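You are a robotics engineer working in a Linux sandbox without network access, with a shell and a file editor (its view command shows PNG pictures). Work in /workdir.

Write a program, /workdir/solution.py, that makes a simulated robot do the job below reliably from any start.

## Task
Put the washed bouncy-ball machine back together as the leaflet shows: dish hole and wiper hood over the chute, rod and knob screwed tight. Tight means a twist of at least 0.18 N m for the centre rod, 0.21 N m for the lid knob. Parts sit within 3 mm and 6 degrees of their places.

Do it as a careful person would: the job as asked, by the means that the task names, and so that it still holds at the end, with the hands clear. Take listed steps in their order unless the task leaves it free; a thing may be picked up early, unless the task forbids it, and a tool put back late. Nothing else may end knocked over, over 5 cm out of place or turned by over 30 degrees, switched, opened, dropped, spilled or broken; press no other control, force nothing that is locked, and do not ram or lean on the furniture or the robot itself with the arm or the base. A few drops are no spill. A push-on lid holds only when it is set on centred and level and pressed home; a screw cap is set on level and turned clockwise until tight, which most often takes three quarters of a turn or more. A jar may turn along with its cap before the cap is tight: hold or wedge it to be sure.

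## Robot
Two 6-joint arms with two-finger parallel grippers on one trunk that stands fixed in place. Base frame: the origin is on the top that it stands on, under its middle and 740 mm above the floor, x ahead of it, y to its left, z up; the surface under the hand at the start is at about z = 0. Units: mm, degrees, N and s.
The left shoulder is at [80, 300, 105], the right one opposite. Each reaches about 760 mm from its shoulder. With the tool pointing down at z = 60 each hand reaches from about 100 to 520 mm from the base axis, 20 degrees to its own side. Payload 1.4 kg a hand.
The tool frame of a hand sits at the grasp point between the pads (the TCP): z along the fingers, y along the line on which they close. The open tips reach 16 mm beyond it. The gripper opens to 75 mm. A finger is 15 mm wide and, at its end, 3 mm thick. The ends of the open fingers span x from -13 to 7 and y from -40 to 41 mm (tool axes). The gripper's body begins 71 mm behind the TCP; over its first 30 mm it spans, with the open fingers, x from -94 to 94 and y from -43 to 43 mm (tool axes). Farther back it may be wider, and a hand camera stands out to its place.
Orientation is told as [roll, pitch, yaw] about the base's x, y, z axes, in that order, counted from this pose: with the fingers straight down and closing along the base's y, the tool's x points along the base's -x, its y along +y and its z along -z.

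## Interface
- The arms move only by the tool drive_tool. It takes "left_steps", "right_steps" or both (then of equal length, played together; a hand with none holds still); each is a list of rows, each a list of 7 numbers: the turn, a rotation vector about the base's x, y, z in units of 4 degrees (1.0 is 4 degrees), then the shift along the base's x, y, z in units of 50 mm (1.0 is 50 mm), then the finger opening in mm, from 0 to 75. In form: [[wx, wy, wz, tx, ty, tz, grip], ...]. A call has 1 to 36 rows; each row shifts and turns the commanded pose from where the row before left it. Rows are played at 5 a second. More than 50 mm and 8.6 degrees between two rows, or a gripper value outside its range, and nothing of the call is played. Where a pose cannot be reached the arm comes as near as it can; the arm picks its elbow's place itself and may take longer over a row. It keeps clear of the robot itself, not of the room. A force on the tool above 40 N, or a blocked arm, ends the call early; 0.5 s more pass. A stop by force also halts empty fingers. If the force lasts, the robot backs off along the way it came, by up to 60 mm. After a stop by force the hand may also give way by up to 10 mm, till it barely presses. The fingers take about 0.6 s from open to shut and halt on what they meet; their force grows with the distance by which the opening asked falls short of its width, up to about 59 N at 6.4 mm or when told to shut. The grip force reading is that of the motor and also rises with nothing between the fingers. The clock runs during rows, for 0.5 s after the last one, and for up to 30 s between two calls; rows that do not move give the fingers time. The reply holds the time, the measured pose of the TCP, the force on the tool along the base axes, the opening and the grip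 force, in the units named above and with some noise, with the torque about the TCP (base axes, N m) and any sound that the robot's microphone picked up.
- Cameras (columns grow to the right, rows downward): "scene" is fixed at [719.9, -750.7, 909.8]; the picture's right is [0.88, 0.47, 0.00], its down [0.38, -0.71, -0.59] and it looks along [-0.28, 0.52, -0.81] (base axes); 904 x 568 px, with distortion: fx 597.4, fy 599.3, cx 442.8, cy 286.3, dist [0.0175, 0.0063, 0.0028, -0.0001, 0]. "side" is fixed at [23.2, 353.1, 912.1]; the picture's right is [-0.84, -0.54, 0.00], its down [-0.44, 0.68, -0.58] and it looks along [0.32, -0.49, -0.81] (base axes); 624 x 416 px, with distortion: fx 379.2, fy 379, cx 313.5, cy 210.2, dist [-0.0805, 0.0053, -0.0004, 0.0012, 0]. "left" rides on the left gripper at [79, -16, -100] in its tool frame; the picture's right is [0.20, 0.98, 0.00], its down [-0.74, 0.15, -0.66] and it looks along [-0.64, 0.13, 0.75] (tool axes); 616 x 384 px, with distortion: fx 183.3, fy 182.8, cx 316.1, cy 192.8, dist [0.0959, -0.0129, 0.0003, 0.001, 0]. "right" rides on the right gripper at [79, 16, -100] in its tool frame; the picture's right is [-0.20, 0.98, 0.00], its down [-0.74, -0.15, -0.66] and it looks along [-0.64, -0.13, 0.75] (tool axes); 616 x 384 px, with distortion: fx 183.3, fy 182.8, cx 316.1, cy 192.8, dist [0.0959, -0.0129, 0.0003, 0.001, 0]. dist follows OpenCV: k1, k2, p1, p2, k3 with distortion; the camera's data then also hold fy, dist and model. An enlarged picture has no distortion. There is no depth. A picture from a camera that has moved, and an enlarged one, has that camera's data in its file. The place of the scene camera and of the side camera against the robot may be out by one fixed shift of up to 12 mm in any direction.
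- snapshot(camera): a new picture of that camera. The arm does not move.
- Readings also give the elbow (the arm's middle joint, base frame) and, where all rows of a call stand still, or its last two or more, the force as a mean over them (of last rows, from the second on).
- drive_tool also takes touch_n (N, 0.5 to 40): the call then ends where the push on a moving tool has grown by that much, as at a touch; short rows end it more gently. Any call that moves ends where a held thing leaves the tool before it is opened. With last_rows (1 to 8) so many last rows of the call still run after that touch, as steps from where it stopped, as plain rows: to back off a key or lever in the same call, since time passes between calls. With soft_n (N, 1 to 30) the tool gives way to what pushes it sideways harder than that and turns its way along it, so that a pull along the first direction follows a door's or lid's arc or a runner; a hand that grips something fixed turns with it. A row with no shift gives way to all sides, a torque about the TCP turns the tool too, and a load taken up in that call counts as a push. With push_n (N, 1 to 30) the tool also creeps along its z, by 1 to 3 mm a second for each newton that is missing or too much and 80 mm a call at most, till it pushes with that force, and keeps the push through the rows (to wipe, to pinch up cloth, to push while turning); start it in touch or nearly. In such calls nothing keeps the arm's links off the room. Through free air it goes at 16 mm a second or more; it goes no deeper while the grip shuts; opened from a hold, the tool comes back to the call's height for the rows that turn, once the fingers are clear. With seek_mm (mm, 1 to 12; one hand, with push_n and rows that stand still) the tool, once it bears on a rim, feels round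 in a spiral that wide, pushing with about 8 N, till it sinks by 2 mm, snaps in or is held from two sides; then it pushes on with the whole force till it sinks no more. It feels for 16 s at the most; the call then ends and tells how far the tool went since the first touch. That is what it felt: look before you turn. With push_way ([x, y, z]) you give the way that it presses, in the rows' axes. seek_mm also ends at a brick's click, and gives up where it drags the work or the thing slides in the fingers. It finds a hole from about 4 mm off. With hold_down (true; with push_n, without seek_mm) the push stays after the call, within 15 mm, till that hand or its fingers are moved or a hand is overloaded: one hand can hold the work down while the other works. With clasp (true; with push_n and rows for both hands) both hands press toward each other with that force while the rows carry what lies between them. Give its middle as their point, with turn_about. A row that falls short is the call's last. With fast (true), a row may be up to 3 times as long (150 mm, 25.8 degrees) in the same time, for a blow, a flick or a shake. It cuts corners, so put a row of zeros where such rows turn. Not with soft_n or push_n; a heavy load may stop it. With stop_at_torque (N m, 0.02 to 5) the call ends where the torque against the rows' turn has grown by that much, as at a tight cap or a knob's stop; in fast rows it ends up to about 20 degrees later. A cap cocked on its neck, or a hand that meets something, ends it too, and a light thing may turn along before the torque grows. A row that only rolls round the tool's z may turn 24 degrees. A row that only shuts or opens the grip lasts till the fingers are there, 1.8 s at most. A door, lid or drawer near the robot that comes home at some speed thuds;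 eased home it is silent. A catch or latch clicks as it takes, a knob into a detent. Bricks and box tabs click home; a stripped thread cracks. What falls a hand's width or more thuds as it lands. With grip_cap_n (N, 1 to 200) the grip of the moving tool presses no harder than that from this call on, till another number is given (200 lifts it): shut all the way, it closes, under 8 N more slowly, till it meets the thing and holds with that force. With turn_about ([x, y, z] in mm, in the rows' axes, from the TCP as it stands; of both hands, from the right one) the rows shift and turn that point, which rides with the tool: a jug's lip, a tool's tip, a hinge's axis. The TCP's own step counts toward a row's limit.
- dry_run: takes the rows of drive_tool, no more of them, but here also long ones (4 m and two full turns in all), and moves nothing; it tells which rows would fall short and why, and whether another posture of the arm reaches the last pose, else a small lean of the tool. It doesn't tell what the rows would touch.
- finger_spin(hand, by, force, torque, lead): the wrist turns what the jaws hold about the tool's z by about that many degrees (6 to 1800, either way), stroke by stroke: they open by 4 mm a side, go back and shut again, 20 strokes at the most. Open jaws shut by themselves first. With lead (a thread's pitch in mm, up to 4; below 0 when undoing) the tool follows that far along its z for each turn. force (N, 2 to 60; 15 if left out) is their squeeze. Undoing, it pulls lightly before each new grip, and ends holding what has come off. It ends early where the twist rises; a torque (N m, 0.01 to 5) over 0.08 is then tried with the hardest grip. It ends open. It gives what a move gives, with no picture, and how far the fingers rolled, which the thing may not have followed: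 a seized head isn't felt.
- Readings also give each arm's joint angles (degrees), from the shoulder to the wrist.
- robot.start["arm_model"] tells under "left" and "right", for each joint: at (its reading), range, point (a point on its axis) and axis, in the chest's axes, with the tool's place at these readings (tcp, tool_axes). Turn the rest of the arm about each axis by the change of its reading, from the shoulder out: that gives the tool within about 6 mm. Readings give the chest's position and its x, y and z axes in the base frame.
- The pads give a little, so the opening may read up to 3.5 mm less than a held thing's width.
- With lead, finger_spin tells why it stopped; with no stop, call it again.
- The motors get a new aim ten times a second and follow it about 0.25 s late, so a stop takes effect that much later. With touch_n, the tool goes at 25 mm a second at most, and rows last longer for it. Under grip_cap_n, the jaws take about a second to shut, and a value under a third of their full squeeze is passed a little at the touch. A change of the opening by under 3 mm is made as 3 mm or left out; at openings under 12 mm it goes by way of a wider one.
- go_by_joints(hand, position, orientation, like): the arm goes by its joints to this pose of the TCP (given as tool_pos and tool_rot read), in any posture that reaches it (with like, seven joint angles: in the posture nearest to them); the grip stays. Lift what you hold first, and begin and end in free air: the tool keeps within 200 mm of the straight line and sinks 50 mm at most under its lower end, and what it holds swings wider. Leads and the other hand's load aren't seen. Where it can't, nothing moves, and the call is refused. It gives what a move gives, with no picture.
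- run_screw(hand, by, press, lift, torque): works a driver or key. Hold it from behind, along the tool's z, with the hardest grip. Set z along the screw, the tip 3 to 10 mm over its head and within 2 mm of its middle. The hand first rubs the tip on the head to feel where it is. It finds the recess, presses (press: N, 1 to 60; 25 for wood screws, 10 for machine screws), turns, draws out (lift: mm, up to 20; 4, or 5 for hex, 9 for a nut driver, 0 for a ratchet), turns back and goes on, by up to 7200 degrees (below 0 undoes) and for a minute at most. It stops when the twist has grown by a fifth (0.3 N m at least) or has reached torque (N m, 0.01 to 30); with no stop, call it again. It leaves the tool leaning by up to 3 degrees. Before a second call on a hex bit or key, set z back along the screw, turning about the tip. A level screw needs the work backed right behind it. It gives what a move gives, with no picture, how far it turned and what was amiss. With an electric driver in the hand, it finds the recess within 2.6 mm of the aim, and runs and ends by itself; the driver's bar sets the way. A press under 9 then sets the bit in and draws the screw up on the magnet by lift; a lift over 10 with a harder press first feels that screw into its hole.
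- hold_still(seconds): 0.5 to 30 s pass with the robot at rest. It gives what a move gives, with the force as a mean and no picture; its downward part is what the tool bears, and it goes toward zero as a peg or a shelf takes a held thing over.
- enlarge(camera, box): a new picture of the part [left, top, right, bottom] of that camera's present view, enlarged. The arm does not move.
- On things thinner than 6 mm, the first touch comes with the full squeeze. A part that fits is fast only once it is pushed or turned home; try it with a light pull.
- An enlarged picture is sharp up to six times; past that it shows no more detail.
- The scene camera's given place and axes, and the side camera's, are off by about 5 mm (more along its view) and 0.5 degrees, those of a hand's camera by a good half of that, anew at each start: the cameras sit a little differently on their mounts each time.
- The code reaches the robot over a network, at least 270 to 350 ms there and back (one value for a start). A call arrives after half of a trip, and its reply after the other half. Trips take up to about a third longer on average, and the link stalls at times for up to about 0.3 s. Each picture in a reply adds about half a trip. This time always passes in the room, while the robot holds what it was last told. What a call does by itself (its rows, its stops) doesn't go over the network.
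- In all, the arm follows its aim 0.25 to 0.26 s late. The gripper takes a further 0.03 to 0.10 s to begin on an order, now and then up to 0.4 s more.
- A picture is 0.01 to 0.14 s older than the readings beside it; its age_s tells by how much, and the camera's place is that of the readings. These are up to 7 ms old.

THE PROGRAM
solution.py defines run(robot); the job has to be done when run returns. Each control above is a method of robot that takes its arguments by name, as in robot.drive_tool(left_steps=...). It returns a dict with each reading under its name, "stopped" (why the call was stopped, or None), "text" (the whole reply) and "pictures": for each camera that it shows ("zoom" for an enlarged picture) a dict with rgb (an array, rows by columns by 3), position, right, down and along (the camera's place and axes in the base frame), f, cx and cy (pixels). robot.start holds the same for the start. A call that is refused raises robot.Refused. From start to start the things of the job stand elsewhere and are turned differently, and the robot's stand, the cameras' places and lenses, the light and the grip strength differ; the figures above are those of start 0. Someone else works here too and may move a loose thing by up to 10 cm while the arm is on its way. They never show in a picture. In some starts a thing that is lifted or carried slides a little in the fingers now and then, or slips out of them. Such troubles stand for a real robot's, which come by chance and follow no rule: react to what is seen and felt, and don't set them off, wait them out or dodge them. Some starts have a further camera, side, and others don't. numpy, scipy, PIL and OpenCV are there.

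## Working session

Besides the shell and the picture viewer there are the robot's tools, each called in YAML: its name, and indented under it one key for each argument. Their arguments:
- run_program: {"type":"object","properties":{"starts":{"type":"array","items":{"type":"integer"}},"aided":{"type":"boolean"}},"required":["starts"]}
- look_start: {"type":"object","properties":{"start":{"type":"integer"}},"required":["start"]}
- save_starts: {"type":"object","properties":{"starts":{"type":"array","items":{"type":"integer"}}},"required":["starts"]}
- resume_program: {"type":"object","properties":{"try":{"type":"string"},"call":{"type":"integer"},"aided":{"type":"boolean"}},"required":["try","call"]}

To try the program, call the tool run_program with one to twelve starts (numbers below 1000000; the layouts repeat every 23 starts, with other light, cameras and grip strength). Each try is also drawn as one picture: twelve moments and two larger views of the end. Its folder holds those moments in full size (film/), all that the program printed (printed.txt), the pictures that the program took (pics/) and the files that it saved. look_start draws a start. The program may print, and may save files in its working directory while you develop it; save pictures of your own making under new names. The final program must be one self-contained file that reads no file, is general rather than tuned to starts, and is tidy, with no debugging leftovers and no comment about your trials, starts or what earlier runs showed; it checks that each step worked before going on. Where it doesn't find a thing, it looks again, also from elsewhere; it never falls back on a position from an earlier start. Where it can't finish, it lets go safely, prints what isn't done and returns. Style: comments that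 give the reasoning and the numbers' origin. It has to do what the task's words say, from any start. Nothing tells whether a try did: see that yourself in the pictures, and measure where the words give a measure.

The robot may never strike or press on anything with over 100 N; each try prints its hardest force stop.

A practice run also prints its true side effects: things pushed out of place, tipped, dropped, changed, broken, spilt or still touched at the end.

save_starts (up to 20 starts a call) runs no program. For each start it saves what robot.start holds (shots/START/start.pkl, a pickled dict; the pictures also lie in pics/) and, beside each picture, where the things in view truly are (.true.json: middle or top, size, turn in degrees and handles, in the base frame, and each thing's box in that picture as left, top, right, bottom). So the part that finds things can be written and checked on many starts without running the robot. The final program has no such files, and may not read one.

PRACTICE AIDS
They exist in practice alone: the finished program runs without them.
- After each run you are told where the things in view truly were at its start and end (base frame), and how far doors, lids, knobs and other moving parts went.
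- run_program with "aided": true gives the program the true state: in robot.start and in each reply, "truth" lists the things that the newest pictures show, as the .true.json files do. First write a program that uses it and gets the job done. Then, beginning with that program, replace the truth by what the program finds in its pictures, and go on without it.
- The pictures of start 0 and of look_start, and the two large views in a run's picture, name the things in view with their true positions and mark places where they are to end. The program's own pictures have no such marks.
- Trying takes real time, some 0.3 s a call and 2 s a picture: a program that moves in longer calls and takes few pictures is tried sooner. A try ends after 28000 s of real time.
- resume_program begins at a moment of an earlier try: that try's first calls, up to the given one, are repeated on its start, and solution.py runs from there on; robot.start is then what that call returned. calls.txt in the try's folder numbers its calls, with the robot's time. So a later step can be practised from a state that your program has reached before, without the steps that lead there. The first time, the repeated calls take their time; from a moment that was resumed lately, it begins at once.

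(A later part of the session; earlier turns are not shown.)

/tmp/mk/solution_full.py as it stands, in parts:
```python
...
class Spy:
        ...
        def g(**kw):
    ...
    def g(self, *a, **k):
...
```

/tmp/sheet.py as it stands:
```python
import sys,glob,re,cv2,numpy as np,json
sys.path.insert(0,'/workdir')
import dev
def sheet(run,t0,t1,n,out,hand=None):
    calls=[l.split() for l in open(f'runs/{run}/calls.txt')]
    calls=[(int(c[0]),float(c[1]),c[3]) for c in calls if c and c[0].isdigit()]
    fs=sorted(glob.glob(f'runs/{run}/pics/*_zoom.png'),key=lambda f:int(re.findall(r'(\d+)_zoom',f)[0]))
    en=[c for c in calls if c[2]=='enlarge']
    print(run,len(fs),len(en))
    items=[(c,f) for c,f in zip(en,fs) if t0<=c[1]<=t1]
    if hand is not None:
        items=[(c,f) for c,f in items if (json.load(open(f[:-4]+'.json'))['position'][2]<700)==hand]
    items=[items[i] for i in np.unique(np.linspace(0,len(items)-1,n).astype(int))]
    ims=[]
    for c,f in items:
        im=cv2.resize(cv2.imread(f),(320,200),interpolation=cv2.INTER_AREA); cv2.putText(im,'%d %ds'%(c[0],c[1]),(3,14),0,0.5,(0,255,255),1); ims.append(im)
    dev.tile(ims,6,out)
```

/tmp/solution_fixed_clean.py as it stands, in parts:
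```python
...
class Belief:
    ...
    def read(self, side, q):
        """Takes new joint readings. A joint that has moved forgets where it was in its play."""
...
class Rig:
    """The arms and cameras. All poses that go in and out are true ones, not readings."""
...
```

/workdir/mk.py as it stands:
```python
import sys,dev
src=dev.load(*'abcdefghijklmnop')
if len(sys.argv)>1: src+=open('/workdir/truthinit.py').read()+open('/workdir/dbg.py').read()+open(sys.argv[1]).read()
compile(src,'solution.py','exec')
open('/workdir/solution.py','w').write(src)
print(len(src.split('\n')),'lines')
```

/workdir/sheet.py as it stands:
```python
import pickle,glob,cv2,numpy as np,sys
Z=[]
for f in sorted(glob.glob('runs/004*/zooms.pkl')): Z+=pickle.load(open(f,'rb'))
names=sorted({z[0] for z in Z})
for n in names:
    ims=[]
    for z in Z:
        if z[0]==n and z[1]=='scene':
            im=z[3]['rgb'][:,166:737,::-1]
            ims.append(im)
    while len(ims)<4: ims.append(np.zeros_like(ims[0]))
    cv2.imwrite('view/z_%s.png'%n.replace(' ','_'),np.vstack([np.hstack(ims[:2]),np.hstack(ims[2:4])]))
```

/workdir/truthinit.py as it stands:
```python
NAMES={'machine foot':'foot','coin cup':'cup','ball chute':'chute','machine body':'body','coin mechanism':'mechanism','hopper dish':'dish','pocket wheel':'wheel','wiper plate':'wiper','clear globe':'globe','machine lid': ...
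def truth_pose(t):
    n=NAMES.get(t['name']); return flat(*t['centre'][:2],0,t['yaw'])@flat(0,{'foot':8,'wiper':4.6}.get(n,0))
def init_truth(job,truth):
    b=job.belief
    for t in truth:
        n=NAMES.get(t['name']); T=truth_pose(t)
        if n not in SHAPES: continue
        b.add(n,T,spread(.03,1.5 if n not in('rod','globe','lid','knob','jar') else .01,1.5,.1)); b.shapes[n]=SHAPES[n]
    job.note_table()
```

```bash
cd /workdir; (PYTHONPATH=$PYTHONPATH:/workdir OMP_NUM_THREADS=1 OPENBLAS_NUM_THREADS=1 nice -n 10 timeout 1200 python3 /tmp/mk/mock2.py 13 > /tmp/mk/out.txt 2>&1 &); grep -v "^ see\|misjudged" runs/035_start185/log.txt | sed -n '/#13[0-9] /,$p' | cut -c1-170 | tail -60; grep "see #1[56]" runs/035_start185/log.txt | cut -c1-120; python3 - <<'E'
exec(open('/tmp/sheet.py').read())
sheet('035_start185',340,470,24,'/tmp/s.png')
E
```

```text
  #131 t338 driv l n11  [388.2, 435.1, 26.8] F [0.1, 1.7, -0.5] M [-0.02, 0.03, -0.01] w 49.0  
  #133 t340 driv l n3  [388.7, 434.6, 26.9] F [-0.9, -0.9, 0.1] M [0.01, 0.03, -0.04] w 31.0  
  #134 t344 driv l n12  [388.9, 433.1, 63.0] F [0.3, 0.3, -2.0] M [0.03, -0.01, -0.02] w 31.0  
>> put_down #135 knob
>> approach #135 left  
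  #136 t346 driv l n5  [388.9, 432.7, 82.1] F [0.8, 1.0, -1.5] M [0.0, -0.01, -0.02] w 31.0  
  #137 t355 driv l n36  [302.4, 182.9, 230.4] F [4.9, 4.0, 2.3] M [0.02, -0.01, -0.02] w 31.0  
  #138 t362 driv l n33  [240.6, 117.5, 203.2] F [0.5, -0.3, -0.6] M [0.0, 0.01, 0.01] w 31.0  
  #140 t366 driv l n12  [297.0, 58.6, 60.1] F [-1.1, 0.3, 1.2] M [-0.03, 0.02, -0.03] w 31.0  
  #142 t370 driv l n11  [296.5, 58.6, 33.2] F [-0.2, 0.3, 0.2] M [0.04, 0.07, 0.03] w 31.0  
  #143 t372 driv l n3  [296.5, 58.7, 29.2] F [0.4, 0.7, 0.5] M [-0.01, 0.03, -0.01] w 31.0  
  #144 t373 driv l n3  [295.7, 58.6, 23.5] F [0.5, -0.4, -0.1] M [-0.01, 0.01, -0.02] w 31.0  
  #145 t374 driv l n3  [296.0, 57.9, 20.3] F [0.2, -0.2, 1.5] M [0.02, 0.07, 0.0] w 31.0  
  #146 t376 driv l n3  [295.8, 57.6, 17.9] F [-0.4, -0.1, 2.0] M [0.17, 0.03, 0.02] w 31.0  
  #147 t377 driv l n3  [296.6, 56.3, 17.9] F [0.1, 0.6, 3.4] M [0.14, 0.05, 0.0] w 31.0  
  #148 t379 driv l n4  [296.1, 55.8, 18.2] F [0.2, 0.5, 0.8] M [-0.03, 0.06, -0.01] w 31.0  
  #149 t381 driv l n3  [296.0, 56.4, 17.7] F [-1.4, -0.5, 0.1] M [0.01, 0.02, 0.0] w 49.9  
  #150 t383 driv l n10  [294.5, 56.8, 54.0] F [0.6, 0.0, -0.7] M [-0.02, -0.02, -0.01] w 49.9  
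  #152 t387 driv l n9  [297.1, 57.6, 193.5] F [1.0, 0.2, -0.8] M [0.03, -0.01, 0.01] w 49.9  
  #153 t395 driv l n36  [187.2, 471.1, 396.0] F [1.8, -0.9, -3.3] M [0.07, -0.03, 0.03] w 49.9  
  #154 t397 driv l n4  [180.5, 470.8, 398.3] F [-0.9, 0.0, 2.2] M [0.02, 0.03, -0.01] w 49.9  
>> find #154  knob
>> seek #154-156 scene knob 4s score 0.75 [288.  46.  10.] yaw -172 tilt 180 truth {'centre': [291.0, 47.0, 10.0], 'yaw': 159.0, 'tilt': 180}
>> pick #156 knob
>> approach #156 left  knob
  #157 t424 driv l n36  [247.9, 119.1, 192.8] F [2.0, -0.4, 0.5] M [0.06, 0.05, 0.02] w 49.9  
  #158 t426 driv l n4  [243.1, 113.3, 191.4] F [1.8, 1.7, 0.8] M [0.05, -0.01, -0.01] w 49.9  
  #161 t432 driv l n8  [296.2, 56.8, 112.4] F [-0.2, 0.5, 0.2] M [0.04, 0.0, -0.01] w 49.9  
  #163 t438 driv l n22  [296.3, 53.5, 20.9] F [0.7, 0.6, 0.0] M [-0.01, 0.01, 0.04] w 49.9  
  #165 t440 driv l n3  [295.9, 53.3, 19.7] F [1.6, -0.2, 0.1] M [-0.03, 0.02, 0.0] w 31.0  
  #166 t444 driv l n13  [294.6, 54.4, 55.6] F [-0.6, 0.1, 0.0] M [0.0, -0.01, 0.0] w 0.0 stopped in row 13 (left hand): the held thing left the tool; the commanded pose i
     TEXT stopped in row 13 (left hand): the held thing left the tool; the commanded pose is now the measured one
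!! TROUBLE in pick: Trouble('the left hand was stopped: stopped in row 13 (left hand): the held thing left the tool; the commanded pose is now the measured one')
>> recover #166 knob
  #167 t446 driv l n3  [294.4, 54.2, 55.6] F [-0.2, 0.7, 0.2] M [0.0, 0.01, -0.01] w 38.0  
  #168 t450 driv l n15  [294.0, 57.7, 231.0] F [-2.0, 0.1, -1.5] M [0.06, -0.05, 0.04] w 38.0  
>> find #168 left knob
>> seek #168-169 left knob 2s score 0.00 [ 0.  0. 10.] yaw 0 tilt 0 truth {'centre': [321.0, 34.0, 16.0], 'yaw': -115.0, 'tilt': 90}
>> seek #169-172 scene knob 7s score 0.55 [316.  29.  16.] yaw 155 tilt 89 truth {'centre': [321.0, 34.0, 16.0], 'yaw': -115.0, 'tilt': 90}
>> seek #172-175 side knob 7s score 0.65 [316.  32.  16.] yaw 155 tilt 90 truth {'centre': [321.0, 34.0, 16.0], 'yaw': -115.0, 'tilt': 90}
 see #151 left 0.3s knob 0.75/209 err[-2.7 -1.4 -0.5] yaw-7.0 tilt179.6/180.0 
 see #155 scene 1.1s lid 0.76/612 err[-5.9  0.5 -0.4] yaw-3.8 tilt0.1/0.0; rod 0.85/256; wipe 0.70/462; cup 0.57/453; di
 see #159 left 0.4s knob 0.79/123 err[-4.   0.8 -0.4] yaw5.3 tilt179.3/180.0 
 see #160 left 0.4s  
 see #162 left 0.4s knob 0.73/233 err[-3.7  0.4 -0.4] yaw-2.5 tilt179.5/180.0 
 see #164 left 0.4s knob 0.59/157 err[-2.9 -0.3 -0.5] yaw4.4 tilt179.5/180.0 
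 see #169 left 1.3s lid 0.81/553 err[-6.   0.  -0.3] yaw-3.9 tilt0.1/0.0; rod 0.87/247; foot 0.75/277; glob 0.65/926; le
035_start185 86 86
```

View /tmp/s.png

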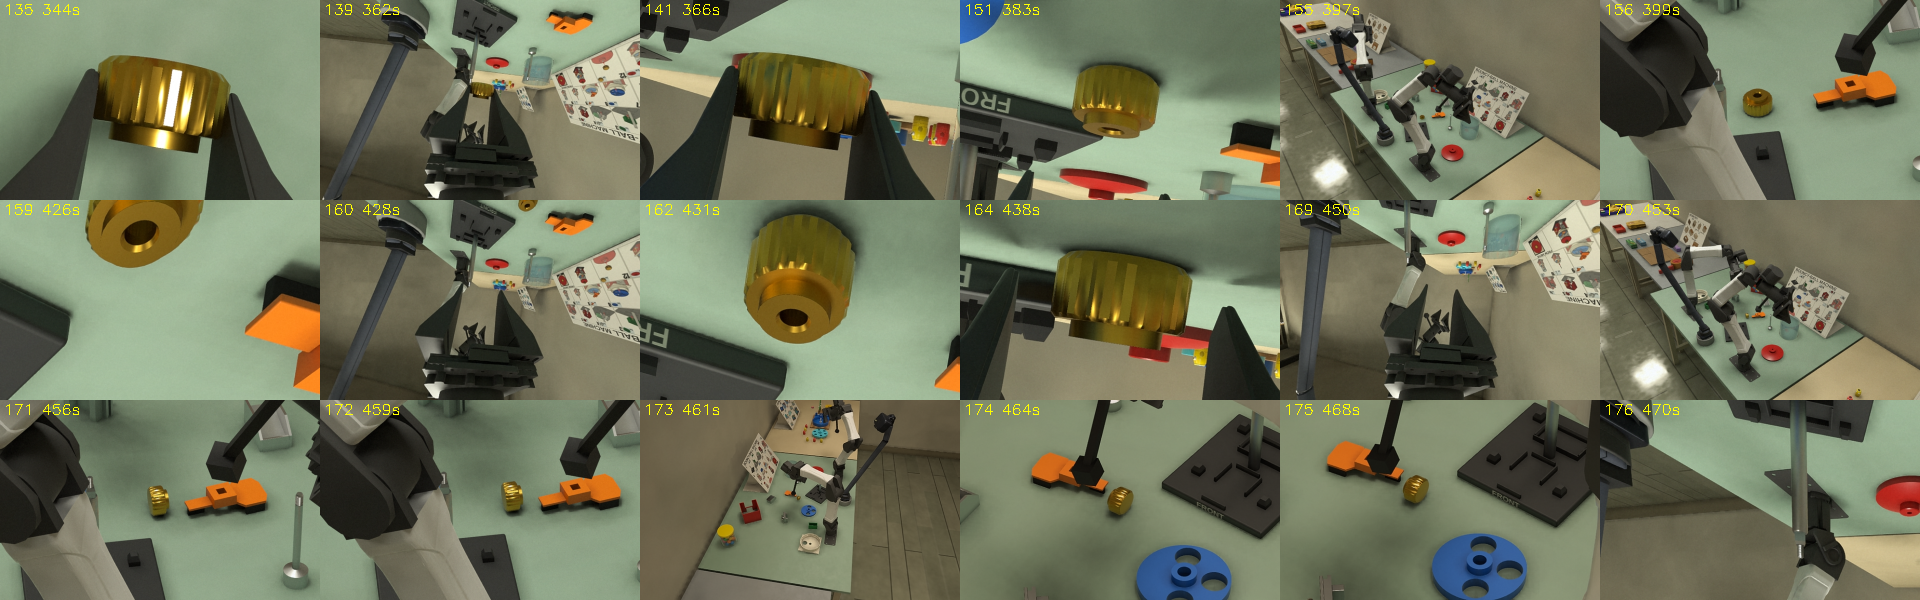

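```bash
cd /workdir; grep -h -B3 "held thing left" runs/033_*/log.txt runs/032_*/log.txt runs/029_*/log.txt 2>/dev/null | grep "driv" | cut -c1-170 | grep "left the\|stopped" | head -20
```

```text
  #751 t1962 driv r n13  [243.6, -306.1, 79.3] F [-0.1, 0.1, 0.3] M [-0.02, 0.01, 0.0] w 0.0 stopped in row 13 (right hand): the held thing left the tool; the commanded p
  #759 t1880 driv r n36  [328.1, -422.6, 405.1] F [0.7, 0.6, 0.1] M [0.02, -0.04, -0.04] w 0.0 stopped in row 36 (right hand): the held thing left the tool; the commanded
  #112 t337 driv l n13  [229.7, 223.7, 170.7] F [0.3, -0.6, -0.8] M [0.0, -0.02, 0.03] w 0.0 stopped in row 11 (left hand): the held thing left the tool; the commanded po
  #235 t662 driv l n13  [612.8, 234.1, 152.7] F [0.6, 0.6, -0.4] M [0.0, 0.02, 0.03] w 0.0 stopped in row 13 (left hand): the held thing left the tool; the commanded pose
  #355 t1006 driv l n31  [161.7, 124.0, 258.0] F [-0.7, -0.3, -0.3] M [-0.01, 0.0, -0.02] w 0.0 stopped in row 23 (left hand): the held thing left the tool; the commanded
  #489 t1342 driv l n8  [146.6, -2.5, 147.6] F [-0.6, 0.2, -0.1] M [-0.04, 0.03, 0.03] w 0.0 stopped in row 6 (left hand): the held thing left the tool; the commanded pos
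  #343 t876 driv l n36  [216.4, 85.0, 129.9] F [0.3, 0.3, 0.9] M [0.0, 0.03, -0.01] w 0.0 stopped in row 6 (left hand): the held thing left the tool; the commanded pose i
  #76 t235 driv l n25  [351.0, 2.5, 209.4] F [0.9, -0.3, 0.5] M [-0.01, 0.04, 0.02] w 0.0 stopped in row 5 (left hand): the held thing left the tool; the commanded pose i
  #749 t1905 driv r n10  [563.8, 107.0, 172.2] F [-0.2, -0.4, -0.9] M [0.01, -0.01, -0.03] w 0.0 stopped in row 9 (right hand): the held thing left the tool; the commande
  #810 t2125 driv r n13  [462.8, -31.2, 59.8] F [-2.9, 0.2, 0.1] M [-0.03, -0.01, 0.0] w 0.0 stopped in row 13 (right hand): the held thing left the tool; the commanded p
```

```bash
cd /workdir; python3 mk.py; python3 - <<'E'
import calendar,time
stop=calendar.timegm((2026,12,25,2,6,30))
print(stop-time.time())
open('/workdir/solution.py','a').write('''

import time
_take = Rig.take
def take(self, reply):
    if %d < time.time() < %d + 900: raise TimeoutError
    _take(self, reply)
Rig.take = take
_run = run
def run(robot):
    try: _run(robot)
    except TimeoutError: print("Cut off by the practice clock.")
''' % (stop,stop))
E
python3 -c "
import runpy; g=runpy.run_path('solution.py'); print(g['run'])"; tail -3 /tmp/mk/out.txt
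```

```text
2549 lines
1928.716826915741
<function run at 0x7fdced0c20c0>
```

run_program:
  starts: [179,181]
  aided: false

```text
start 179: the program ran to its end; ended at 1772 s after 735 calls; force stops 0; side effects: none; picture: runs/036_start179/film.png
truly, at the start (base frame, mm): machine foot middle [297.0, -220.0, 82.0], turned -90.0 degrees; coin cup middle [374.0, -76.0, 18.0], turned 33.0 degrees; ball chute middle [129.0, -221.0, 17.0], turned -72.0 degrees; machine body middle [529.0, 0.0, 50.0], turned 158.0 degrees; coin mechanism middle [239.0, -99.0, 27.0], turned -23.0 degrees; hopper dish middle [148.0, 127.0, 19.0], turned 91.0 degrees; pocket wheel middle [501.0, -238.0, 12.0], turned 180.0 degrees; wiper plate middle [410.0, -383.0, 12.0], turned -66.0 degrees; clear globe middle [183.0, -604.0, 50.0], turned 124.0 degrees; machine lid middle [232.0, -381.0, 16.0], turned -5.0 degrees; centre rod middle [339.0, -534.0, 58.0], turned -77.0 degrees; lid knob middle [412.0, -457.0, 10.0], turned -86.0 degrees; sealed jar of bouncy balls middle [670.0, 180.0, 61.0], turned -90.0 degrees; ball machine leaflet middle [620.0, -570.0, 133.0], turned -85.0 degrees; red tape gun middle [229.0, 654.0, 29.0], turned 10.0 degrees
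truly, at the end (base frame, mm): machine foot middle [296.0, -220.0, 82.0], turned -90.0 degrees; coin cup middle [334.0, -220.0, 30.0], turned 90.0 degrees; ball chute middle [258.0, -219.0, 29.0], turned -90.0 degrees; machine body middle [304.0, -220.0, 62.0], turned -91.0 degrees; coin mechanism middle [249.0, -219.0, 83.0], turned -90.0 degrees; hopper dish middle [305.0, -220.0, 124.0], turned -90.0 degrees; pocket wheel middle [305.0, -219.0, 128.0], turned -90.0 degrees; wiper plate middle [300.0, -220.0, 141.0], turned -90.0 degrees; clear globe middle [183.0, -604.0, 50.0], turned 124.0 degrees; machine lid middle [232.0, -381.0, 16.0], turned -5.0 degrees; centre rod middle [304.0, -220.0, 211.0], turned 165.0 degrees; lid knob middle [412.0, -457.0, 10.0], turned -86.0 degrees; red tape gun middle [229.0, 654.0, 29.0], turned 10.0 degrees
The rod holds a twist of 0.60 N m.
Cut off by the practice clock.

start 181: the program ran to its end; ended at 1845 s after 742 calls; force stops 0; side effects: bm globe is still touched; picture: runs/036_start181/film.png
truly, at the start (base frame, mm): machine foot middle [273.0, -102.0, 82.0], turned 83.0 degrees; coin cup middle [426.0, -160.0, 18.0], turned 80.0 degrees; ball chute middle [472.0, -29.0, 17.0], turned 42.0 degrees; machine body middle [402.0, 333.0, 50.0], turned -139.0 degrees; coin mechanism middle [464.0, 150.0, 27.0], turned 140.0 degrees; hopper dish middle [294.0, 113.0, 19.0], turned 74.0 degrees; pocket wheel middle [230.0, -282.0, 12.0], turned -93.0 degrees; wiper plate middle [343.0, -310.0, 12.0], turned -25.0 degrees; clear globe middle [297.0, -513.0, 50.0], turned -102.0 degrees; machine lid middle [84.0, -489.0, 16.0], turned 14.0 degrees; centre rod middle [472.0, -400.0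, 58.0], turned -92.0 degrees; lid knob middle [570.0, 41.0, 10.0], turned -163.0 degrees; ball machine leaflet middle [640.0, -332.0, 133.0], turned -93.0 degrees; sealed jar of bouncy balls middle [670.0, 280.0, 61.0], turned -90.0 degrees
truly, at the end (base frame, mm): machine foot middle [272.0, -102.0, 82.0], turned 83.0 degrees; coin cup middle [236.0, -97.0, 30.0], turned 83.0 degrees; ball chute middle [310.0, -107.0, 29.0], turned 83.0 degrees; machine body middle [264.0, -101.0, 62.0], turned 83.0 degrees; coin mechanism middle [319.0, -107.0, 83.0], turned 83.0 degrees; hopper dish middle [264.0, -100.0, 124.0], turned 83.0 degrees; pocket wheel middle [264.0, -100.0, 128.0], turned 83.0 degrees; wiper plate middle [269.0, -102.0, 141.0], turned 83.0 degrees; clear globe middle [313.0, -297.0, 371.0], turned -21.0 degrees; machine lid middle [84.0, -489.0, 16.0], turned 14.0 degrees; centre rod middle [264.0, -101.0, 211.0], turned -174.0 degrees; lid knob middle [570.0, 41.0, 10.0], turned -163.0 degrees
The rod holds a twist of 0.60 N m.
Cut off by the practice clock.
```

```bash
cd /workdir; python3 mk.py; cmp solution.py /tmp/solution_fixed_clean.py && echo clean; tail -12 /tmp/mk/out.txt; awk 'length>128' solution.py | wc -l
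```

```text
2549 lines
clean
The rod holds a twist of 0.50 N m.
The knob holds a twist of 0.50 N m.
The machine is together, with rod and knob tight.
0
```

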